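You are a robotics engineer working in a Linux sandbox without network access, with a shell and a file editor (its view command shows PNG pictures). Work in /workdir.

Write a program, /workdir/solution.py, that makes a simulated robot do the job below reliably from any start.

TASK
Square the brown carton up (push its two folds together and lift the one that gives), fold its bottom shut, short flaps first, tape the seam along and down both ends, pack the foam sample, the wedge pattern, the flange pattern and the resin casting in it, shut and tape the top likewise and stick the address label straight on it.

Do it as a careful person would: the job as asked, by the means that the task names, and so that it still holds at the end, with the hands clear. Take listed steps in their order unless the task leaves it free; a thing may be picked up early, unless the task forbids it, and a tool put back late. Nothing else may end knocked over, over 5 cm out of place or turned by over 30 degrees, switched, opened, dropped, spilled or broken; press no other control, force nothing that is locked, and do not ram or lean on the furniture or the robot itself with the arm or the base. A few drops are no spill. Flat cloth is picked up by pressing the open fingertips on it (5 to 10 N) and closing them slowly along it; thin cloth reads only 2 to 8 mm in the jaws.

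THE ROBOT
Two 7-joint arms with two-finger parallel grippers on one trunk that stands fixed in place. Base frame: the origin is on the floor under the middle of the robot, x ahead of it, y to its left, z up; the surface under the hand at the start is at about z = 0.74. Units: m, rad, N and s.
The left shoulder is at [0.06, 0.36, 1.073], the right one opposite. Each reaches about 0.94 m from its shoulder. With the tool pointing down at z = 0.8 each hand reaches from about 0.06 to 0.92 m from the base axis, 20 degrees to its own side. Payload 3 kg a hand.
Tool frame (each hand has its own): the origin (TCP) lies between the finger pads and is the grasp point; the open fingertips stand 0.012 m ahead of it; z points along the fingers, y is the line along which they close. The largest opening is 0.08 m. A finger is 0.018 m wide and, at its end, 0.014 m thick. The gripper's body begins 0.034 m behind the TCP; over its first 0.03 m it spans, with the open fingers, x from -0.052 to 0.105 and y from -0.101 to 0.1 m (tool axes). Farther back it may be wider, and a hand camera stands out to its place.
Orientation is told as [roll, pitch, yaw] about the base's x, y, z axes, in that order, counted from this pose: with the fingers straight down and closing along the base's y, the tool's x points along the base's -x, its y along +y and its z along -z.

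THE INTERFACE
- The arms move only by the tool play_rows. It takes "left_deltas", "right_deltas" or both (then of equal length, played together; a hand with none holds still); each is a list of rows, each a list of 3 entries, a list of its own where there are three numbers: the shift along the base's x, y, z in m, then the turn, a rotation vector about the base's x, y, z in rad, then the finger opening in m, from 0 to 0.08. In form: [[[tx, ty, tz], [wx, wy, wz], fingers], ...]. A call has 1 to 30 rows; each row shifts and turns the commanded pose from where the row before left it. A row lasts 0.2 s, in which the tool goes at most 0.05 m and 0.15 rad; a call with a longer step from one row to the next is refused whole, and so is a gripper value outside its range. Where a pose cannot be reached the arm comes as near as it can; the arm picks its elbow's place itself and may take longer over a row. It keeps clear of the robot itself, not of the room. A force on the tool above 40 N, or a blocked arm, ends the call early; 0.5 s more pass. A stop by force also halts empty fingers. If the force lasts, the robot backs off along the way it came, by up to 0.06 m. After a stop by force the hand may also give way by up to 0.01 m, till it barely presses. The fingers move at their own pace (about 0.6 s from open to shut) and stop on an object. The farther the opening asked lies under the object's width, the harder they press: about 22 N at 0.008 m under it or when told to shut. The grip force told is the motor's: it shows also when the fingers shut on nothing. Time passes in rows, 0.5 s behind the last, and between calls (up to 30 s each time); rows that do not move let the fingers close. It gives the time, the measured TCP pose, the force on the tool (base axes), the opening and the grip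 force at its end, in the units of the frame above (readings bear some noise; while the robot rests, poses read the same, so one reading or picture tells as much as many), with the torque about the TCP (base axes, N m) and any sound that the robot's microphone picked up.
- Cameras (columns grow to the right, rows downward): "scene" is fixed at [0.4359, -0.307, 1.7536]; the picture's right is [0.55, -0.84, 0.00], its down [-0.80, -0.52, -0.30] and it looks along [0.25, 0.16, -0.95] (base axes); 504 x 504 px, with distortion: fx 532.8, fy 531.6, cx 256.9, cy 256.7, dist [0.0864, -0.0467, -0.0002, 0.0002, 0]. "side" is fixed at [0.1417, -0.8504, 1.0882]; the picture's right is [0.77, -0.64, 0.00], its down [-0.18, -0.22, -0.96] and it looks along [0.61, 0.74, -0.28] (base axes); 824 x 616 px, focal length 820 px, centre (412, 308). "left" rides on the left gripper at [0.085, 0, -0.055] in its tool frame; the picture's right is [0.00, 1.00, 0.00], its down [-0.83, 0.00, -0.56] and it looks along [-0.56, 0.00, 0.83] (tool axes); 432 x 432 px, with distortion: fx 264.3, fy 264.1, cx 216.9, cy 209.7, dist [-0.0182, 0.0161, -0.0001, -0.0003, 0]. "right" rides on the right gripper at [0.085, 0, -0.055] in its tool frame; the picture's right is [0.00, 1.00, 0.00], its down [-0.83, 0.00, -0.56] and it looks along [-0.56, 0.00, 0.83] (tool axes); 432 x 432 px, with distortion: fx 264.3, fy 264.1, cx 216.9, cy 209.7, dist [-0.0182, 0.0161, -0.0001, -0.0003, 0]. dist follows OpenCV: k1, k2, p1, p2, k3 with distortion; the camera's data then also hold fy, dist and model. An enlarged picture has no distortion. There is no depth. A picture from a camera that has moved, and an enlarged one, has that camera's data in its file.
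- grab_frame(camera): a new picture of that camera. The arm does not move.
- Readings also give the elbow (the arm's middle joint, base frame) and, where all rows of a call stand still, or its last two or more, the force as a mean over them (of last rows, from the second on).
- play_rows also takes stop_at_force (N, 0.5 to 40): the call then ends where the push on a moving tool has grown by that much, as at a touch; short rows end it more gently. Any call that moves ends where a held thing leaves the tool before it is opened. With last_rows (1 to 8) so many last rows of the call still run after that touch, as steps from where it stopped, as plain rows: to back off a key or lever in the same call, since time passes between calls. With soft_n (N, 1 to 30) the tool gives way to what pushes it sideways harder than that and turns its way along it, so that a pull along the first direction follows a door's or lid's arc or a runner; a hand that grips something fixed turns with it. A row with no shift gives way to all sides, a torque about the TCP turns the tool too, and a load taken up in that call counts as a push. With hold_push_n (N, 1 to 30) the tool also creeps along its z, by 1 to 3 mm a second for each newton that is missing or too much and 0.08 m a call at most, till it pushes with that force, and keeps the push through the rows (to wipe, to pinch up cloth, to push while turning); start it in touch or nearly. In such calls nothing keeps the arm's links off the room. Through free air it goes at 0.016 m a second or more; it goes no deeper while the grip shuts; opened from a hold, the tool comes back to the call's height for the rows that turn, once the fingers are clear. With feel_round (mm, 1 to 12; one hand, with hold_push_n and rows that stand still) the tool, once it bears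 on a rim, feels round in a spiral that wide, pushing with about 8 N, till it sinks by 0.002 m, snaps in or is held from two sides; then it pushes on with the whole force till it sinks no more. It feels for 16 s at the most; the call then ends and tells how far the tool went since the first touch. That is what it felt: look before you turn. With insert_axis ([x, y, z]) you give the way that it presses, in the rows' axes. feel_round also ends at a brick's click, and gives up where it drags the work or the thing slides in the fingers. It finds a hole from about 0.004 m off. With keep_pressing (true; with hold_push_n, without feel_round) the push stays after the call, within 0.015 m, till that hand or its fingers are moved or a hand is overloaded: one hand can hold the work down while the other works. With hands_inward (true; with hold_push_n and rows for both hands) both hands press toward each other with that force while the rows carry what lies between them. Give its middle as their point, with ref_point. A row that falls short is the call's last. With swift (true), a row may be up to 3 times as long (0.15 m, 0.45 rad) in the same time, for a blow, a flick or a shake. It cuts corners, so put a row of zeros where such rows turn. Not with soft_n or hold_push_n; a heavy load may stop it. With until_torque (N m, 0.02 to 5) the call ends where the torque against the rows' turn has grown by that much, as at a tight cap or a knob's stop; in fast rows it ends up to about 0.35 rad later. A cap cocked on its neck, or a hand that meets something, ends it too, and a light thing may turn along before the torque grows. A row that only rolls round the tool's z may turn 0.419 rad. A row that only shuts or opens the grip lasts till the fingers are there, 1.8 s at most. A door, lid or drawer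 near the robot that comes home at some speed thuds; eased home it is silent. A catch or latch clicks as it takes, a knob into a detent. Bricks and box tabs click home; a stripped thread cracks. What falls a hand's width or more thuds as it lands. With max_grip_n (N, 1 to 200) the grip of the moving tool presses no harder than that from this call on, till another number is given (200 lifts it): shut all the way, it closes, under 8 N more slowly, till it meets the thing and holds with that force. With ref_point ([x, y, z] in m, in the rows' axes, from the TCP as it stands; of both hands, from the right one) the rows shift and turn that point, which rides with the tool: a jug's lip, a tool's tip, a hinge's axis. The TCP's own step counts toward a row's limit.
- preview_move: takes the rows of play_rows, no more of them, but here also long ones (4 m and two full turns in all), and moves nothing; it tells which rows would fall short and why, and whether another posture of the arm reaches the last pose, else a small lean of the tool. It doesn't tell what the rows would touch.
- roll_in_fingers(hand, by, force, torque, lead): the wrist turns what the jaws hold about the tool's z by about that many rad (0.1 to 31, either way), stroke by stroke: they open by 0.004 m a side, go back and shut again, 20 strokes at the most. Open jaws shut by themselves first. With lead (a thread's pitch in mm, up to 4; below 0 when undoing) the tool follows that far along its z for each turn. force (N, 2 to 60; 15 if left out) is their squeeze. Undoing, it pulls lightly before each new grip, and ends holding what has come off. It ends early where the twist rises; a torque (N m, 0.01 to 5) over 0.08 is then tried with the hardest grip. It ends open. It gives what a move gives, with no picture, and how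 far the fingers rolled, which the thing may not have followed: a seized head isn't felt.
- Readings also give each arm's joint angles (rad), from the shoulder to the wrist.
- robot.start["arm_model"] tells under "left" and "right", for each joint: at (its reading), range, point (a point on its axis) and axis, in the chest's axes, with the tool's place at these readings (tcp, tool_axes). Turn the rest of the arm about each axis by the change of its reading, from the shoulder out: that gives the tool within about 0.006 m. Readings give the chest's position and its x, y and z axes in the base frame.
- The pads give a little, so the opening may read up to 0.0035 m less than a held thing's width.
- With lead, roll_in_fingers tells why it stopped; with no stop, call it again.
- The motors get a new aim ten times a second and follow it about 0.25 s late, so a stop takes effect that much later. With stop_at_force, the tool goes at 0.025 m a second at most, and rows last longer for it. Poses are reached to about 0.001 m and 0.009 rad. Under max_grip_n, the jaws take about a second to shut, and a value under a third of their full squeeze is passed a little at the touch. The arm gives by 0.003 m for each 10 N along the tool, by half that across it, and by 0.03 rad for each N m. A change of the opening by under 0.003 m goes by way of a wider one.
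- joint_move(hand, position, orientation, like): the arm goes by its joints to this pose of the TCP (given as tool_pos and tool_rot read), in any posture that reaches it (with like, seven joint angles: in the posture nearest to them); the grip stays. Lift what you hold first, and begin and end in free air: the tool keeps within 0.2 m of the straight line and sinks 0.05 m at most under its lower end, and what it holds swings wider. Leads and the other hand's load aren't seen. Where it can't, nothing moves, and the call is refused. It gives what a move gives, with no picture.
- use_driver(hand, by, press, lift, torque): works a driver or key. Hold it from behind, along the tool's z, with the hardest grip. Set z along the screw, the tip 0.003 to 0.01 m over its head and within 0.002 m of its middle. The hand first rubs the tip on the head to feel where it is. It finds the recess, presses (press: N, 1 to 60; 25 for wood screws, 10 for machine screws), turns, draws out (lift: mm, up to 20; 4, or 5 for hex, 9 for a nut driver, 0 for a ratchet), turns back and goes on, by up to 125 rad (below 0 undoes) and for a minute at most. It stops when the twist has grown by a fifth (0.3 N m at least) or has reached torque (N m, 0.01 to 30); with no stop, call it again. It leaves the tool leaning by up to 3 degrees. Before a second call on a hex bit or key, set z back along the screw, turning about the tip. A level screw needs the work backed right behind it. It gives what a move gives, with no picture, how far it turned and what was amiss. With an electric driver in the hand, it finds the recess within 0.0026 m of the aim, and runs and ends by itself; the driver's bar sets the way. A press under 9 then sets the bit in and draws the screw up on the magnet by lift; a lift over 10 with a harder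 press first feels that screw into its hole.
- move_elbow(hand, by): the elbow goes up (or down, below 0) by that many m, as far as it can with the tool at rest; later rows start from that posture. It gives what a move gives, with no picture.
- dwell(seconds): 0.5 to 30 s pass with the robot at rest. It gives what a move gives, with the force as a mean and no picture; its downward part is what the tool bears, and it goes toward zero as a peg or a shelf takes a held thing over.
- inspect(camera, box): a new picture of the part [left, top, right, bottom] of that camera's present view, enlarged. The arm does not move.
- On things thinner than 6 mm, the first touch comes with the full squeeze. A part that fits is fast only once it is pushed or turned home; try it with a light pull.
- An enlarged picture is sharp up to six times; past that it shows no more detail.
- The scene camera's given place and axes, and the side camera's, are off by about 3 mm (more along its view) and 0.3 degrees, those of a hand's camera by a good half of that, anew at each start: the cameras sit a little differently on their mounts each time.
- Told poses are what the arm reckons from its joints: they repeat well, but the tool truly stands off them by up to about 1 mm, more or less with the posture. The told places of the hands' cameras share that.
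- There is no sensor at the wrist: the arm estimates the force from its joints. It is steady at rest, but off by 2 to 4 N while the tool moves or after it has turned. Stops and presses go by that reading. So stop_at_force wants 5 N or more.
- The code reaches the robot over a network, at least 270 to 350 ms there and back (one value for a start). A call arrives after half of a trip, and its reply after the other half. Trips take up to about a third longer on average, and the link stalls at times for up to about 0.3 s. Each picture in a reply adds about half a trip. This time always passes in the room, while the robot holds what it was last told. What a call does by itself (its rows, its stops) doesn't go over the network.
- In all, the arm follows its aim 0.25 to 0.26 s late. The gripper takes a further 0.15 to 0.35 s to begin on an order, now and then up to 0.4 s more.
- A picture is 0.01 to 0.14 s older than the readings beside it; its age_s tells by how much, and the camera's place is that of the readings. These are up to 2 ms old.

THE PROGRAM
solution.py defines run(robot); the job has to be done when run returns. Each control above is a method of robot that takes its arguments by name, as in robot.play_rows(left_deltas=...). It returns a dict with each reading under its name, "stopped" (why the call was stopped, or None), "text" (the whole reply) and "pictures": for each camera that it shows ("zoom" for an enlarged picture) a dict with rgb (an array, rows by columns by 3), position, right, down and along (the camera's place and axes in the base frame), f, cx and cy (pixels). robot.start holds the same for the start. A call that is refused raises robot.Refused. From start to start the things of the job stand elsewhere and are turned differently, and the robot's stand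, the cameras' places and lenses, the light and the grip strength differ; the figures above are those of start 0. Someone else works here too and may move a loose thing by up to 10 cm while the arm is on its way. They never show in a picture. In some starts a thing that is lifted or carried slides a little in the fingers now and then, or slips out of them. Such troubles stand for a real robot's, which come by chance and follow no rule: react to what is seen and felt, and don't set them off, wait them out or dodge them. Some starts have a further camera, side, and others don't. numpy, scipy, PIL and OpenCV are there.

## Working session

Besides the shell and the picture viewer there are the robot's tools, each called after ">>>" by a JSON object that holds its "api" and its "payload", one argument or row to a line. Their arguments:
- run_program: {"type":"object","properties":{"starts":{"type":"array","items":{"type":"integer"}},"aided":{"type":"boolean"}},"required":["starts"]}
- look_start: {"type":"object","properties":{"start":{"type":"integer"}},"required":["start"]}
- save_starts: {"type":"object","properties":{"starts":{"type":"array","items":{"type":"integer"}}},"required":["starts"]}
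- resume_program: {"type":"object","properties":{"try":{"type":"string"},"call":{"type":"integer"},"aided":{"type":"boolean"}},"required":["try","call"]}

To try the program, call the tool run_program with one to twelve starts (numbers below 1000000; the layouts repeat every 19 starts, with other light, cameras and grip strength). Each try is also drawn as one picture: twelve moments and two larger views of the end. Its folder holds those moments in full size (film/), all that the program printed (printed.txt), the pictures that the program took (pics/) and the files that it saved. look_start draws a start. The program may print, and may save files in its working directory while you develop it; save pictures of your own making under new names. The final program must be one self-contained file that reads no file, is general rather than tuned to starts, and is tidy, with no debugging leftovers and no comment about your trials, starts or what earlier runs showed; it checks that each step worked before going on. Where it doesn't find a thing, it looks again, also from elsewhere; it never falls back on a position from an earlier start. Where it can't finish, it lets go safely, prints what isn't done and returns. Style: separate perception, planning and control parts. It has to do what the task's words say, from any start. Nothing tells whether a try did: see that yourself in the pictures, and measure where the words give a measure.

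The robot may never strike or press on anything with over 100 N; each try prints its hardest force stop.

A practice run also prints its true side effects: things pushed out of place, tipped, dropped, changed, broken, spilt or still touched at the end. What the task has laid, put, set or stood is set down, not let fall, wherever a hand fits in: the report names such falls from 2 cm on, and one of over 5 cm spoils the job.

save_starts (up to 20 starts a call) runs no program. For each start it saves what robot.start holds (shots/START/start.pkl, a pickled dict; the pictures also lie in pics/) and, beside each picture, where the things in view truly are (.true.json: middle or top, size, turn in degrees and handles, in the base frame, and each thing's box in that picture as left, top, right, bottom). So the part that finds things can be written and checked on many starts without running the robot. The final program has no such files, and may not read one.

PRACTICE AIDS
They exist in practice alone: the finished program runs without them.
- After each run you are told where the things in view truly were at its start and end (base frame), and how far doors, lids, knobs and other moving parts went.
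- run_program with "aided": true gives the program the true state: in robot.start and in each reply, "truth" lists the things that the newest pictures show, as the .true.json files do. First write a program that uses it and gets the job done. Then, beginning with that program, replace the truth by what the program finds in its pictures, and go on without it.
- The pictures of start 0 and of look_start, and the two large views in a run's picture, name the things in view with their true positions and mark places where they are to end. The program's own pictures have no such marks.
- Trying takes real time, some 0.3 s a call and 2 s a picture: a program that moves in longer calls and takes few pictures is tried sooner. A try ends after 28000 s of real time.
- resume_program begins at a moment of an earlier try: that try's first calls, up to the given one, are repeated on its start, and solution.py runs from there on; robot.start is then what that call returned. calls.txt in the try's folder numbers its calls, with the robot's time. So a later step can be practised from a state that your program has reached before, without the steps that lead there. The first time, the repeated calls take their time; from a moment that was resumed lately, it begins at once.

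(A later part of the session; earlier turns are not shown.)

```bash
cd /workdir && cat src/4_control.py
```

```text
# ======================================================================
# Control: the arms
# ======================================================================

ROW_SHIFT, ROW_TURN = 0.04, 0.14
SHORTFALLS = 8                   # small ones that a stroke may have


class Arms:
    """Plays strokes, and keeps track of where each hand has been told to be."""

    def __init__(self, robot):
        self.robot = robot
        self.reply = robot.start
        self.sounds = []
        self.aim = {hand: self.pose(hand).jaws(float(np.clip(self.opening(hand), 0, 0.08)))
                    for hand in HANDS}

    def pose(self, hand):
        turn = Rotation.from_euler("xyz", self.reply[f"{hand}_tool_rot"]).as_matrix()
        return Pose(np.array(self.reply[f"{hand}_tool_pos"], float), turn @ DOWN)

    def opening(self, hand):
        return self.reply[f"{hand}_gripper_width"]

    def holds(self, hand):
        """Whether the fingers grip something thicker than card."""
        return self.opening(hand) > 0.012 and self.reply[f"{hand}_grip_force"] > 3

    def off_aim(self, hand, goal, distance=0.01):
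        pose = self.pose(hand)
        return (np.linalg.norm(pose.p - goal.p) > distance
                or np.linalg.norm(rotation_vector(pose.R @ goal.R.T)) > 6 * distance)

    def trim(self, hand):
        """Count further moves from where the hand really is."""
        self.aim[hand] = self.pose(hand).jaws(self.aim[hand].grip)

    def divided(self, stroke, finely=True):
        """The stroke with a pose for each moving hand in each row."""
        now = {hand: self.aim[hand] for index, hand in enumerate(HANDS) if any(pair[index] for pair in stroke)}
        rows = []
        for pair in stroke:
            goals = {hand: pair[HANDS.index(hand)] or now[hand] for hand in now}
            ways = {hand: turning(hand, now[hand], goal) for hand, goal in goals.items()}
            count = max(max(goal.rows, np.linalg.norm(goal.p - now[hand].p) / ROW_SHIFT,
                            *(np.linalg.norm(rotation_vector(ways[hand](s + 0.01) @ ways[hand](s).T))
                              * 100 / ROW_TURN for s in (0, 0.5, 0.99))) for hand, goal in goals.items())
            for share in np.linspace(0, 1, int(np.ceil(count - 1e-6)) + 1)[1:] if finely else (1,):
                rows.append({hand: Pose(now[hand].p + share * (goal.p - now[hand].p), ways[hand](share),
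                                        float(now[hand].grip if goal.grip is None else goal.grip))
                             for hand, goal in goals.items()})
            now = rows[-1]
        return rows

    def deltas(self, rows):
        deltas = {}
        for hand in rows[0]:
            poses = [self.aim[hand]] + [row[hand] for row in rows]
            deltas[f"{hand}_deltas"] = [[(b.p - a.p).tolist(), rotation_vector(b.R @ a.R.T).tolist(), b.grip]
                                        for a, b in zip(poses, poses[1:])]
        return deltas

    def misses(self, stroke):
        """How many of the stroke's first 30 poses the arms would not reach from their present posture."""
        text = self.robot.preview_move(**self.deltas(self.divided(stroke[:30], finely=False)))["text"]
        return text.count("short by") + sum(rows.count(",") for rows in re.findall(r"fall short: ([^(]*)", text))

    def easiest(self, strokes):
        """The first of the strokes that is within reach, or else the one that is most nearly so."""
        misses = []
        for stroke in strokes:
            misses.append(self.misses(stroke))
            if not misses[-1]:
                break
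        return strokes[np.argmin(misses)]

    def send(self, rows, **options):
        """Play up to 30 rows, and give the number of those that were begun."""
        self.reply = self.robot.play_rows(**self.deltas(rows), **options)
        for line in re.findall(r"heard:(.*)", self.reply["text"]):
            self.sounds += re.findall(r"\w+", line)
        ended = re.search(r"(?:stopped in|arm can:) row (\d+)", f"{self.reply['stopped']} {self.reply['text']}")
        count = min(int(ended.group(1)), len(rows)) if ended else len(rows)
        self.aim.update(rows[count - 1])
        return count

    def play(self, stroke, **options):
        """Play a stroke in the base frame; raise Trouble if it is stopped or falls well short."""
        rows, self.sounds = self.divided(stroke), []
        for _ in range(len(rows) // 30 + SHORTFALLS):
            rows = rows[self.send(rows[:30], **options):]
            short = re.findall(r"(left|right) hand out of reach", self.reply["text"])
            astray = any(self.off_aim(hand, self.aim[hand], 0.02) for hand in short)
            for hand in HANDS if self.reply["stopped"] else short:
                self.trim(hand)
                if self.reply[f"{hand}_grip_force"] < 3 and self.opening(hand) > self.aim[hand].grip + 0.004:
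                    self.aim[hand] = self.aim[hand].jaws(min(self.opening(hand), 0.08))
            if self.reply["stopped"] or astray:
                break
            if not rows:
                return
            rows = self.divided([tuple(map(row.get, HANDS)) for row in rows])
        raise Trouble(self.reply["stopped"] or "a pose is out of reach")

    def move(self, hand, *poses):
        self.play(alone(hand, *poses))

    def try_play(self, stroke, **options):
        try:
            self.play(stroke, **options)
        except Trouble:
            return False
        return True

    def feel(self, hand, *poses):
        """Move slowly through the poses, but no farther than to a touch."""
        try:
            self.play(alone(hand, *poses), stop_at_force=8)
        except Trouble as trouble:
            if "changed by" not in str(trouble):
                raise

    def travel(self, pair):
        """Go through free air, rising early, and end with elbow and wrist in a plain posture."""
        halfway = tuple(goal and Pose(self.aim[hand].p + (goal.p - self.aim[hand].p)
                                      * (0.35, 0.35, 0.8 if goal.p[2] > self.aim[hand].p[2] else 0.1),
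                                      turning(hand, self.aim[hand], goal)(0.3))
                        for hand, goal in zip(HANDS, pair))
        self.try_play([halfway, pair])
        for hand, goal in zip(HANDS, pair):
            joints = self.reply[f"{hand}_joint angles"]
            if goal and (self.off_aim(hand, goal) or abs(joints[2]) > 0.9 or abs(joints[4]) > 0.9):
                self.reposture(hand, goal)

    def reposture(self, hand, goal, like=None):
        """Go to the goal by the joints, in a posture like the given or else the plain one."""
        azimuth = bearing(goal.p - SHOULDERS[hand])
        turns = np.radians([-azimuth, twist(hand, goal)[0] - azimuth]) * SIDES[hand]
        try:
            self.reply = self.robot.joint_move(
                hand=hand, position=goal.p.tolist(), like=like or [turns[0], 0.0, 0.0, 2.1, 0.0, 1.0, turns[1]],
                orientation=Rotation.from_matrix(goal.R @ DOWN).as_euler("xyz").tolist())
        except self.robot.Refused:
            pass
        self.trim(hand)
        if self.off_aim(hand, goal):
            raise Trouble(f"the {hand} hand can't get into place")

    def raise_elbow(self, hand):
        self.reply = self.robot.move_elbow(hand=hand, by=0.15)

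    def back_off(self):
        """Take both hands off whatever they touch, up and apart."""
        low = [hand for hand in HANDS if self.aim[hand].p[2] < 1.12]
        for hand in low:
            pose = self.aim[hand]
            away = Z if pose.R[2, 2] < -0.85 else unit(0.5 * Z - pose.R[:, 2])
            self.try_play(alone(hand, pose.shifted(0.03 * away).slow(4)))
        for hand in low:
            pose = self.aim[hand]
            inward = unit((SHOULDERS[hand] - pose.p) * (1, 1, 0)) * 0.04 * (stretch(hand, pose) > 0.62)
            rise = max(1.07 - pose.p[2], 0.06)
            self.try_play(alone(hand, pose.up(0.6 * rise).slow(8), pose.up(rise).shifted(inward).slow(4)))
        for hand in HANDS:
            crowding = 0.3 - (self.aim["left"].p[1] - self.aim["right"].p[1])
            if crowding > 0:
                self.try_play(alone(hand, self.aim[hand].shifted(Y * SIDES[hand] * min(crowding, 0.15))))

    def picture(self, hand):
        reply = self.robot.grab_frame(camera=hand)
        return reply["pictures"][hand]
```

```bash
cd /workdir && sed -n 1,330p src/5_job.py
```

```text
# ======================================================================
# The job
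# ======================================================================

ATTEMPTS = 6
WHOLE_TABLE = (0.3, 1.0, -0.62, 0.36)
GUN_AREA = (0.3, 1.0, -0.95, 0.0)
SHORT_FOLDED, ALL_FOLDED = (68, 68, 0, 0), (88, 88, 45, 45)
FLARED = (0, 0, -31, -24)
SPRUNG_BACK = (110, 110, 58, 58)  # loose flaps stay no farther in than this
LIGHT_GRIP, FULL_GRIP = 12, 200  # in newtons; in the light one the tape gun can swing


class Job:
    """The steps.  Each begins by looking at how things stand, so that it can be tried again."""

    def __init__(self, robot):
        self.arms = Arms(robot)
        self.white = {}
        self.table = self.layout = self.carton = self.label = self.gun = self.gun_home = None
        self.items = {}              # name: shape and place of what is still on the table
        self.carried = None          # hand and pose at which the item in it was taken
        self.stowed = set()          # items that have been carried to the carton
        self.handle = None           # the gun's handle as seen when it was taken
        self.has_label = False
        self.lift = 0.11             # at which items are carried

    def steps(self):
        packing = [(f"pack the {stowing.name}", lambda stowing=stowing: self.pack(stowing))
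                   for stowing in PACKING]
        return [("find the things", self.survey),
                ("make room for the carton", self.make_room),
                ("square the carton up", self.square_up),
                ("stand the carton bottom up", self.stand_up),
                ("fold the bottom shut", lambda: self.fold_flaps(STILTS)),
                ("tape the bottom", lambda: self.tape(STILTS)),
                ("turn the carton upright", self.turn_upright),
                ("open the top wide", self.flare),
                *packing,
                ("fold the top shut", lambda: self.fold_flaps(SHUT)),
                ("tape the top", lambda: self.tape(SHUT)),
                ("stick the label on", self.stick_label),
                ("press the label down", self.press_label)]

    def run(self):
        steps = self.steps()
        while steps and self.attempt(*steps[0]):
            steps.pop(0)
        print("Not done: " + "; ".join(name for name, _ in steps) if steps else "All done.")

    def attempt(self, name, step):
        for _ in range(ATTEMPTS):
            try:
                step()
                return True
            except (Trouble, self.arms.robot.Refused) as trouble:
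                print(f"Could not {name}: {trouble}")
                self.let_go()
        return False

    def let_go(self):
        """Take the hands clear and put down what they hold."""
        try:
            self.arms.back_off()
            if self.handle is not None and self.arms.holds("right"):
                self.arms.travel((survey_poses(0.55)[0], None))
                self.return_gun()
            if self.carried and self.arms.holds(self.carried[0]):
                self.put_down(*self.carried)
        except (Trouble, self.arms.robot.Refused) as trouble:
            print(f"Could not let go as planned: {trouble}")
            self.arms.back_off()
        if not self.arms.holds("right"):
            self.handle = None
        self.carried = None

    def let_fingers_open(self):
        """Free the right hand from something that rests on the table."""
        self.arms.move("right", self.arms.aim["right"].jaws(0.06).slow(4))
        self.arms.back_off()

    # ---- Looking ----

    def look(self, *hands):
        views = []
        for hand in hands or HANDS:
            view = View(self.arms.picture(hand), self.white.get(hand))
            for other in HANDS:
                parts = hand_parts(self.arms.opening(other))[:4 if other == hand else None]
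                view.hide([self.arms.pose(other).carry(part) for part in parts])
            self.white[hand] = view.white
            self.arms.trim(hand)
            views.append(view)
        return views

    def look_over_table(self):
        views = []
        for x in (0.56, 0.76):
            self.arms.travel(survey_poses(x))
            views += self.look()
        return views

    def survey(self):
        self.white = {}
        views = self.look_over_table()
        carton = find_flat_carton(views, (*WHOLE_TABLE[:3], 0.1))
        gun = find_gun(views, GUN_AREA)
        self.label = find_label(views, (0.5, 1.05, -0.3, 0.35))
        items = {name: find_item(views, item, area=WHOLE_TABLE) for name, item in ITEMS.items()}
        things = {"carton": carton, "tape gun": gun, "label": self.label, **items}
        if not all(things.values()):
            raise Trouble("can't see the " + ", ".join(name for name in things if not things[name]))
        self.carton = carton.place
        self.gun = self.gun_home = gun.place
        self.items = {name: (ITEMS[name], found.place) for name, found in items.items()}
        self.table = find_table(views, placed(lying_carton(2))(self.carton)
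                                + placed(GUN_PARTS)(self.gun)
                                + [place.to_base(part) for item, place in self.items.values()
                                   for part in item.parts])
        self.layout = plan_layout(self.table, self.fixtures())

    def fixtures(self):
        return (board_boxes(self.table) + [Box.about(self.label, [part]) for part in (FEEDER, LABEL + Z * FEEDER_HEIGHT)]
                + [Box.about(self.gun, [part]) for part in GUN_PARTS])

    def obstacles(self, but=None):
        return self.fixtures() + [Box.about(place, item.parts)
                                  for name, (item, place) in self.items.items() if name != but]

    def see_carton(self, height, *stages):
        """Look at the carton from both ends; a stage is a shape and its likely states.

        Gives the index of the stage that fits best, its state and the views.
        """
        for area in (None, around(self.carton, 0.16)):
            poses = carton_view_poses(self.carton, height)
            poses = poses[0].jaws(0.0 if self.has_label else 0.08), poses[1]
            self.arms.travel(raised(poses, 0.05) if area else poses)
            views = self.look()
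            yaws = np.arange(-45, 46, 9) + self.carton.yaw
            finds = [locate(views, "card", shape, states, self.carton, area, yaws) for shape, states in stages]
            best = max(filter(None, finds), key=lambda found: found.score, default=None)
            if best and (area or best.score > 0.7):
                self.carton = best.place
                return [found is best for found in finds].index(True), best.state, views
        raise Trouble("can't make out the carton")

    def follow_carton(self, views, shape, states):
        """Check in passing that the carton is where it was, and allow for a small shift."""
        found = locate(views, "card", shape, states, self.carton, least=0.5)
        if found is None:
            raise Trouble("the carton has been moved")
        if not found.place.near(self.carton, 0.009, 2.5):
            self.carton = found.place

    def see_flaps(self, middle, *states):
        """The folds of the standing carton's upper flaps; it is first brought to the work place if need be."""
        work = self.layout.work
        stages = [(lambda folds: standing_carton(middle, np.minimum(folds, SPRUNG_BACK)), states)]
        if middle == STILTS:
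            stages.append(rigid(standing_carton(STILTS, OPEN, 70)))
        for moves_left in (2, 1, 0):
            skewed, flaps, _ = self.see_carton(middle + 0.02, *stages)
            if not skewed and (self.carton.near(work, 0.022, 7) or not moves_left):
                return flaps
            if skewed or middle == STILTS and min(flaps[2:]) <= 25:
                self.carry(SHIFT, work, work)
            elif min(flaps[2:]) <= 25 < max(flaps[2:]):
                return flaps
            else:
                if not self.arms.try_play(sliding_stroke(self.carton, work, middle, flaps)):
                    self.let_fingers_open()
                self.carton = work
        raise Trouble("the carton doesn't stay square")

    def seek_item(self, name):
        """Look for an item round its last place, and then all over the table."""
        place = self.items[name][1]
        x, y = np.clip(place.x, 0.5, 0.72), np.clip(place.y, 0.0, 0.25)
        self.arms.travel((looking(vec(x, y, TABLE), -10, 75, 0.42).jaws(0.08), None))
        for views in (lambda: self.look("left"), self.look_over_table):
            seen = views()
            finds = [(find_item(seen, item, area=WHOLE_TABLE), item) for item in ITEMS[name].postures()]
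            finds = [(found.score + 0.08 * (item is ITEMS[name]), item, found.place)
                     for found, item in finds if found]
            if finds:
                self.items[name] = max(finds, key=lambda find: find[0])[1:]
                return
        raise Trouble(f"can't see the {name}")

    # ---- Moving items ----

    def pick(self, name, plan):
        """Take an item up with the grasp that plan(item, place) gives; None if it gives none.

        Where it is hidden from close by, a second look from afar has to make sure of its place.
        """
        sure = False
        for _ in range(ATTEMPTS):
            item, place = self.items[name]
            grasp = plan(item, place)
            if grasp is None:
                return None
            hand, pose = grasp.hand, grasp.pose.at(place)
            self.arms.move(hand, pose.up(self.lift + 0.02), pose.up(0.065))
            found = find_item(self.look(hand), item, place)
            if found and found.place.near(place, 0.015, 15):
                self.items[name], pose = (item, found.place), grasp.pose.at(found.place)
            elif not sure:
                self.arms.move(hand, pose.up(self.lift))
                self.make_way(hand)
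                self.seek_item(name)
                sure = self.items[name][0] is item and self.items[name][1].distance(place) < 0.008
                continue
            sure = False
            self.arms.move(hand, pose.up(0.035).slow(2), pose.slow(4), pose.jaws(0.0).slow(5))
            if item.fits(self.arms.opening(hand)):
                self.carried = hand, pose
                self.arms.move(hand, pose.jaws(0.0).up(0.03).slow(3), pose.jaws(0.0).up(self.lift))
                if self.arms.holds(hand):
                    return grasp
            self.carried = None
            self.arms.move(hand, self.arms.aim[hand].jaws(pose.grip).slow(3), pose.up(self.lift))
        raise Trouble(f"can't get hold of the {name}")

    def make_way(self, hand):
        if hand == "right":
            self.arms.travel((None, survey_poses(0.56)[1]))

    def put_down(self, hand, pose):
        """Lower what the hand holds at this pose until it bears, and let go."""
        held = pose.jaws(0.0)
        self.arms.move(hand, held.up(self.lift), held.up(0.05), held.up(0.025).slow(3))
        self.arms.feel(hand, held.up(-0.001))
        self.carried = None
        self.arms.move(hand, self.arms.aim[hand].jaws(pose.grip).slow(4), pose.up(0.04).slow(2), pose.up(self.lift))
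        self.make_way(hand)

    def park(self, name, beside, room=None):
        """Move an item to where it is out of the room and can be packed from, or else a stage nearer."""
        lean = next(stowing.lean for stowing in PACKING if stowing.name == name)
        later = carton_box(self.layout.work)
        boxes = self.obstacles(name) + beside
        spots, rooms = [], []

        def plan(item, place):
            grasp = plan_grasp(item, place, boxes, HANDS, (0, 12, -12, 24, -24, -34), (0, 14, -14), (0, 1, -1))
            rooms.append(grasp.room)
            if grasp.room < -0.002:
                return None
            spot = plan_parking(item, place, grasp, lean, self.table, boxes, later, room)
            if grasp.hand == "right":
                spot = spot or plan_parking(item, place, grasp, 0, self.table, boxes)
                self.arms.travel((LEFT_ASIDE, None))
            spots.append(spot)
            return spot and grasp

        grasp = self.pick(name, plan)
        if grasp:
            self.put_down(grasp.hand, grasp.held.at(spots[-1]))
            self.items[name] = self.items[name][0], spots[-1]
        elif rooms[-1] < -0.002:
            self.pull(name, boxes)

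    def pull(self, name, boxes):
        self.seek_item(name)
        hand, poses = plan_pull(*self.items[name], self.table, boxes)
        if hand == "right":
            self.arms.travel((LEFT_ASIDE, None))
        self.arms.move(hand, *poses)
        self.make_way(hand)
        self.seek_item(name)

    def make_room(self):
        """Move the items that lie where the carton and the hands will be."""
        drag = plan_drag(self.carton, self.layout.squaring, self.fixtures())[1]
        room = underside(self.layout.room, swept(drag[::3]))
        flat = [Box.about(self.carton, lying_carton(2))]
        leans = {stowing.name: stowing.lean for stowing in PACKING}
        for name in 3 * sorted(self.items, key=lambda name: -self.items[name][1].y):
            item, place = self.items[name]
            boxes = self.fixtures() + carton_box(self.layout.work)
            if (Box.about(place, item.parts).gap(room) < 0.012
                    or plan_grasp(item, place, boxes, ("left",), (leans[name],)).room < 0.003):
                self.park(name, flat, room)

    # ---- The carton ----

    def see_lying_carton(self):
        """The angle to which the lying carton is opened."""
        return self.see_carton(0.04, (lying_shape, [(2,), (20,), (45,), (68,)]))[1][0]

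    def still_there(self, angle):
        return shows_carton(self.look(), self.carton, lying_carton(angle))

    def square_up(self):
        goal = self.layout.squaring
        ways = itertools.cycle(((0.0045, 0.0065), (0.006, 0.01), (0.0035, 0.008)))
        for _ in range(9):
            angle = self.see_lying_carton()
            if angle > 55:
                return
            if angle < 35 and not self.carton.near(goal, 0.012, 4):
                end, stroke = plan_drag(self.carton, goal, self.obstacles())
                self.arms.play(stroke[:1])
                if self.still_there(angle):
                    self.arms.play(stroke[1:])
                    self.carton = end
                continue
            hover, lift, bend = (at(self.carton, stroke) for stroke in
                                 squaring_strokes(angle if angle > 6 else 2, *next(ways)))
            self.arms.play(hover)
            if self.still_there(angle) and not self.arms.try_play(lift + bend):
                self.arms.back_off()
        raise Trouble("it doesn't stay open")

    def carry(self, turn, pivot, end):
        self.arms.play(carrying_stroke(turn, self.carton, pivot, end))
        self.carton = end

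    def stand_up(self):
        """The hands square the carton as they clamp it, and it stays so while it stands."""
        work = self.layout.work
        standing = (lambda state: standing_carton(STILTS, OPEN, state[0]), [(90,), (70,)])
        for _ in range(4):
            stage, state, _ = self.see_carton(0.1, standing, (lying_shape, [(68,), (85,)]))
            if stage == 1:
                self.carton = Place(*self.carton.to_base(X * cos(state[0]) * WIDTH / 2)[:2], self.carton.yaw)
```

```bash
cd /workdir && sed -n 331,660p src/5_job.py
```

```text
                pivot = Place(*self.layout.squaring.to_base(X * 0.03)[:2], self.layout.squaring.yaw)
                self.carry(STAND_UP, pivot, pivot if self.layout.cramped else work)
            elif abs(state[0] - 90) > 4 or not self.carton.near(work, 0.022, 7):
                self.carry(SHIFT, work, work)
            else:
                return
        raise Trouble("it doesn't stand square")

    def fold_flaps(self, middle):
        begun = OPEN if middle == STILTS else FLARED
        states = [begun, SHORT_FOLDED[:2] + begun[2:], ALL_FOLDED[:3] + begun[3:], ALL_FOLDED]
        flaps = self.see_flaps(middle, *states)
        if min(flaps[:2]) < 32 and max(flaps[2:]) < 15:
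            self.arms.play(at(self.carton, short_flap_stroke(middle, 130 if middle == STILTS else 120)))
            flaps = self.see_flaps(middle, *states)
            if min(flaps[:2]) < 32:
                raise Trouble("a short flap is still up")
        if min(flaps[2:]) < 28:
            near, far = np.minimum(flaps[2:], (begun[2], 3)) - 3
            self.arms.play(self.arms.easiest([at(self.carton, long_flap_stroke(self.carton, middle, near, far, fold))
                                              for fold in (-90, -35, -20, -5, 10)]))
            flaps = self.see_flaps(middle, *states)
        if min(flaps[2:]) < 28:
            raise Trouble("a long flap is still up")

    def turn_upright(self):
        turning = self.layout.turning
        for _ in range(5):
            views = self.see_carton(0.1, *map(rigid, POSTURES.values()))[2]
            posture, self.carton = find_posture(views, self.carton)
            if posture == "upright":
                return
            if posture == "bottom up" and self.layout.cramped:
                self.bring_shut_carton(STILTS, turning)
            self.carry(LAY_DOWN if posture == "bottom up" else SET_UPRIGHT, turning, turning)
        raise Trouble("it doesn't turn over")

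    def flare(self):
        flaps = self.see_flaps(SHUT, OPEN, FLARED)
        if max(flaps[2:]) > -12:
            self.arms.play(at(self.carton, flaring_stroke()))
            flaps = self.see_flaps(SHUT, OPEN, FLARED)
        if max(flaps[2:]) > -12:
            raise Trouble("a long flap is still in the way")

    # ---- Taping ----

    def see_gun(self, boxes):
        """Look at the gun from over its last place, or else seek it all over the table."""
        above = gun_grasp(self.gun).shifted(-0.03 * heading(self.gun.yaw)).up(0.2).jaws(0.08)
        found, sides = None, (1, -1)
        if hand_room("right", above, boxes) > 0.02:
            self.arms.travel((None, above))
            found = find_gun(self.look("right"), around(self.gun, 0.13), sides)
        for _ in range(3):
            if found is None:
                self.arms.travel((None, looking(vec(0.62, -0.56, TABLE), 0, 72, 0.55).jaws(0.08)))
                views = self.look("right")
                found = find_gun(views, GUN_AREA, sides)
            if found is None:
                views += self.look_over_table()
                found = find_gun(views[1:], GUN_AREA, sides)
            if found:
                return found
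            standing = find_gun_on_edge(views, GUN_AREA)
            if standing is None:
                break
            if not self.arms.try_play(alone("right", *plan_gun_tipping(standing.place, standing.state))):
                self.arms.back_off()
        raise Trouble("can't see the tape gun")

    def ready_gun(self):
        """See to it that the gun lies right side up, with room for the hand."""
        boxes = board_boxes(self.table) + carton_box(self.carton, 0.0)
        for _ in range(2 * ATTEMPTS):
            found = self.see_gun(boxes)
            expected, self.gun = found.place.near(self.gun, 0.03, 15), found.place
            room = gun_room if found.state > 0 else hoisting_room
            if not expected:
                continue
            if room(self.gun, boxes) < 0.006:
                self.gun, poses = plan_gun_shift(self.gun, self.gun_home, boxes, room)
            elif found.state < 0:
                self.gun, poses = plan_gun_flip(self.gun, self.table, boxes)
            else:
                return
            if not self.arms.try_play(alone("right", *poses), max_grip_n=LIGHT_GRIP):
                self.let_fingers_open()
            self.arms.play(alone("right", self.arms.aim["right"]), max_grip_n=FULL_GRIP)
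        raise Trouble("can't get at the tape gun")

    def take_gun(self):
        for _ in range(ATTEMPTS):
            self.ready_gun()
            grasp = gun_grasp(self.gun)
            self.arms.move("right", grasp.shifted(-0.02 * heading(self.gun.yaw)).up(0.08).jaws(0.08))
            if handle_at(self.look("right"), self.gun) < 0.3:
                continue
            self.arms.move("right", grasp.up(0.045).slow(2), grasp.slow(5), grasp.jaws(0.0).slow(5))
            if 0.016 < self.arms.opening("right") < 0.028:
                self.handle = handle_seen(self.look("right")[0], self.arms.pose("right"))
                if self.handle is not None:
                    self.arms.move("right", grasp.jaws(0.0).up(0.03).slow(4), grasp.jaws(0.0).up(0.1).slow(3))
                    if not self.gun.near(self.gun_home, 0.06, 30):
                        self.arms.move("right", grasp.jaws(0.0).up(0.28).slow(7), GUN_LEVEL.up(0.09).slow(12))
                    return
            self.arms.move("right", grasp.slow(3), grasp.up(0.1))
        raise Trouble("can't get hold of the tape gun")

    def gun_slip(self):
        """By how much the gun has turned and sunk in the fingers since it was taken."""
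        seen = handle_seen(self.look("right")[0], self.arms.pose("right"), self.handle)
        if seen is None:
            raise Trouble("the tape gun is not in the hand")
        return (seen - self.handle)[:2]

    def return_gun(self):
        if self.arms.aim["right"].R[2, 2] > -0.9:
            top = max(self.arms.aim["right"].p[2] - TABLE - 0.22, 2 * SHUT)
            way = gun_way(self.carton, min(top, STILTS + SHUT) + 0.03)
            self.arms.move("right", *way[::-1])
        rest = Pose(self.gun_home.origin, self.gun_home.axes)
        self.arms.move("right", rest.holding(gun_hold()).up(0.1).slow(14))
        slip, deeper = self.gun_slip()
        rest = rest.holding(gun_hold(slip, 0, deeper))
        self.arms.move("right", rest.up(0.04).slow(3), rest.up(0.015).slow(3))
        self.arms.feel("right", rest.up(-0.001))
        self.gun, self.handle = self.gun_home, None
        self.arms.move("right", self.arms.aim["right"].jaws(0.05).slow(4), rest.up(0.04).slow(2), rest.up(0.2))

    def lay_tape(self, top):
        way = gun_way(self.carton, top)
        self.arms.move("right", way[0].slow(14), *way[1:])
        slip, deeper = self.gun_slip()
        views = self.look("left")
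        seen = gun_seen(views[0], self.arms.pose("right"), slip, deeper)
        along = seen[1] if seen is not None and abs(seen[1]) > 0.007 else 0.0
        if abs(slip) > 16 or deeper > 0.01 or abs(along) > 0.018:
            raise Trouble("the tape gun has slid in the fingers")
        views[0].hide([self.arms.pose("right").carry(gun_hold().carry(part)) for part in GUN_PARTS], margin=6)
        self.follow_carton(views, lambda flaps: standing_carton(top - SHUT, flaps), [ALL_FOLDED, CLOSED])
        place = self.carton
        strokes, harder = (Taping(*(at(place, stroke) for stroke in
                                    taping_strokes(top, gun_hold(slip, along, deeper), extra)))
                           for extra in (0.0, 0.004))
        try:
            self.arms.play(strokes.hold_flaps)
            self.arms.play(strokes.anchor)
            if "rip" not in self.arms.sounds:
                strokes = harder
                self.arms.play(strokes.anchor)
            self.arms.play(strokes.onto_top)
            self.arms.play(strokes.along_top)
            self.arms.raise_elbow("left")
            self.arms.try_play(self.arms.easiest([strokes.come_back + at(place, stroke) for stroke in holding_strokes(top)]))
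            self.arms.play(strokes.down_end)
            self.lift_left_hand(top, strokes.let_carton_go)
            self.arms.play(strokes.cut + strokes.leave)
        except Trouble:
            self.lift_left_hand(top, strokes.let_carton_go)
            self.arms.try_play(alone("right", *gun_escape(place, top, self.arms.aim["right"])) + strokes.leave)
            raise

    def lift_left_hand(self, top, stroke):
        pose = self.arms.aim["left"]
        if self.arms.off_aim("left", stroke[-1][0], 0.05):
            rise = max(TABLE + top + 0.13 - pose.p[2], 0.0)
            self.arms.try_play(alone("left", pose.up(rise / 6).slow(2), pose.up(rise)) + stroke)

    def see_shut_carton(self, middle):
        """Gives the views; the long flaps may stand up, but their angle is not measured."""
        stages = [rigid(standing_carton(middle, flaps)) for flaps in (CLOSED, ALL_FOLDED)]
        return self.see_carton(middle + 0.02, *stages)[2]

    def bring_shut_carton(self, middle, goal):
        if not self.carton.near(goal, 0.013, 4):
            self.arms.play(sliding_stroke(self.carton, goal, middle, CLOSED))
            self.carton = goal
            self.see_shut_carton(middle)

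    def taped(self, middle):
        seam, left, right = tape_cover(self.see_shut_carton(middle), self.carton, middle + SHUT)
        return seam > 0.85 and min(left, right) > 0.026

    def tape(self, middle):
        if not self.taped(middle):
            self.bring_shut_carton(middle, self.layout.work)
            self.take_gun()
            self.lay_tape(middle + SHUT)
            self.return_gun()
            if not self.taped(middle):
                raise Trouble("the tape is not on all the way")

    # ---- Packing ----

    def look_inside(self, item):
        """Look down into the carton, take its place anew, and give the item's span in it."""
        for _ in range(2):
            self.arms.travel(inside_view_poses(self.carton))
            views = self.look()
            found = locate(views, "card", lambda flaps: standing_carton(SHUT, flaps), [FLARED], self.carton)
            if found:
                self.carton = found.place
                return packed_span(views[0], self.carton, item)
            self.see_flaps(SHUT, FLARED)
        raise Trouble("can't see into the carton")

    def pack(self, stowing):
        name, self.lift = stowing.name, 0.21
        if name in self.stowed and self.look_inside(ITEMS[name]):
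            del self.items[name]
            return
        self.arms.travel((None, inside_view_poses(self.carton)[1]))

        def plan(item, place):
            boxes = self.obstacles(name) + carton_box(self.carton)
            grasp = plan_grasp(item, place, boxes, ("left",), (stowing.lean,))
            return grasp if grasp.room > -0.003 else None

        if not self.pick(name, plan):
            self.park(name, carton_box(self.carton))
            raise Trouble("there was no room to take it")
        self.stowed.add(name)
        self.stow(stowing, self.items[name][0])
        if not self.look_inside(ITEMS[name]):
            raise Trouble("it is not in the carton")
        del self.items[name]

    def stow(self, stowing, item):
        """Set the item in the left hand down in the carton, and push it aside for the next."""
        def hand(tilt, lean, height, x=None):
            return inside(tilt, lean, height, x).at(self.carton)

        lean = stowing.lean
        self.arms.move("left", hand(0, lean, 0.25), hand(0, lean, 0.15), hand(0, lean, 0.11).slow(3))
        self.arms.trim("left")
        for tilt in (stowing.tilt, stowing.tilt / 2, 0):
            low = FLOOR + item.hi[2] * cos(tilt) + item.hi[1] * abs(sin(tilt))
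            self.arms.move("left", hand(0, lean, low + 0.055).slow(2), hand(tilt, lean, low + 0.042).slow(4))
            self.arms.feel("left", hand(tilt, lean, low))
            if self.arms.pose("left").p[2] < TABLE + low + 0.012 or tilt == 0:
                break
            self.arms.move("left", hand(tilt, lean, low + 0.045).slow(3))
        self.carried = None
        released = self.arms.aim["left"].jaws(self.arms.opening("left") + 0.011)
        self.arms.move("left", released.slow(4), hand(tilt, lean, max(0.072, released.p[2] - TABLE + 0.02)).slow(3))
        if stowing.push and tilt == stowing.tilt:
            tilt, x, opening = stowing.push
            lean = 5
            self.arms.move("left", hand(tilt, lean, 0.068).jaws(0.0).slow(6), hand(tilt, lean, 0.06))
            self.arms.feel("left", hand(tilt, lean, 0.038))
            if self.arms.pose("left").p[2] < TABLE + 0.046:
                upright = hand(0, lean, 0.038, x)
                self.arms.move("left", upright.slow(5), *[upright.jaws(grip).slow(2) for grip
                                                         in np.arange(0.02, opening + 0.001, 0.02)],
                               upright.jaws(max(opening - 0.03, 0)).slow(2))
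        self.arms.move("left", hand(0, lean, 0.095).slow(5), hand(0, lean, 0.25))

    # ---- The label ----

    def face_label(self):
        """Bring the left hand before the label, in a posture from which it reaches the label."""
        stroke = sum(label_pick_stroke(self.label), [])
        above = stroke[0][0].up(0.08)
        self.arms.move("left", above)
        for like in LABEL_POSTURES:
            if not self.arms.misses(stroke):
                break
            self.arms.reposture("left", above, like)
        self.arms.play(stroke[:1])

    def take_label(self):
        for _ in range(ATTEMPTS):
            self.face_label()
            label = find_label(self.look("left"), around(self.label, 0.12), self.label)
            if label is None:
                self.label = find_label(self.look_over_table(), (0.5, 1.05, -0.3, 0.35)) or self.label
                continue
            moved, self.label = label.distance(self.label) > 0.015, label
            if not moved:
                there, away = label_pick_stroke(label)
                self.arms.play(there)
                self.has_label = True
                self.arms.play(away)
                return
        raise Trouble("can't see the label on its feeder")

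    def stick_label(self):
        self.see_shut_carton(SHUT)
        if not self.has_label:
            self.bring_shut_carton(SHUT, plan_labelling(self.table, self.fixtures(), self.label, self.carton))
            self.take_label()
            self.see_shut_carton(SHUT)
        hold = label_hold()
        watch = looking(self.carton.to_base(LABEL_SPOT + Z * 0.06), self.carton.yaw + 165, 50, 0.32)
        self.arms.play([(label_hover(hold, 0.08).at(self.carton), watch.jaws(0.08))])
        for height in (0.05, 0.03, 0.025):
            self.arms.move("left", label_hover(hold, height).at(self.carton).slow(4))
            views = self.look("right")
            hold = label_seen(views[0], self.arms.pose("left"))
            if hold is None:
                self.has_label = False
                raise Trouble("the label is not in the hand")
            views[0].hide([self.arms.pose("left").carry(hold.carry(LABEL))])
            self.follow_carton(views, *rigid(standing_carton(SHUT, CLOSED)))
        self.has_label = False
        if not self.arms.try_play(at(self.carton, labelling_stroke(hold))):
            self.arms.move("left", self.arms.aim["left"].jaws(0.012).slow(4))
            self.arms.back_off()

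    def see_stuck_label(self):
        return find_stuck_label(self.see_shut_carton(SHUT), self.carton, LABEL_SPOT)

    def press_label(self):
        label = self.see_stuck_label()
        middle = LABEL_SPOT if label is None else vec(*label[:2], LABEL_SPOT[2])
        self.arms.play(at(self.carton, pressing_stroke(middle)))
        label = self.see_stuck_label()
        if label is None:
            raise Trouble("the label doesn't lie flat on the top")
        if abs(label[2]) > 6:
            print(f"The label is {abs(label[2]):.0f} degrees off straight.")


def run(robot):
    Job(robot).run()
```

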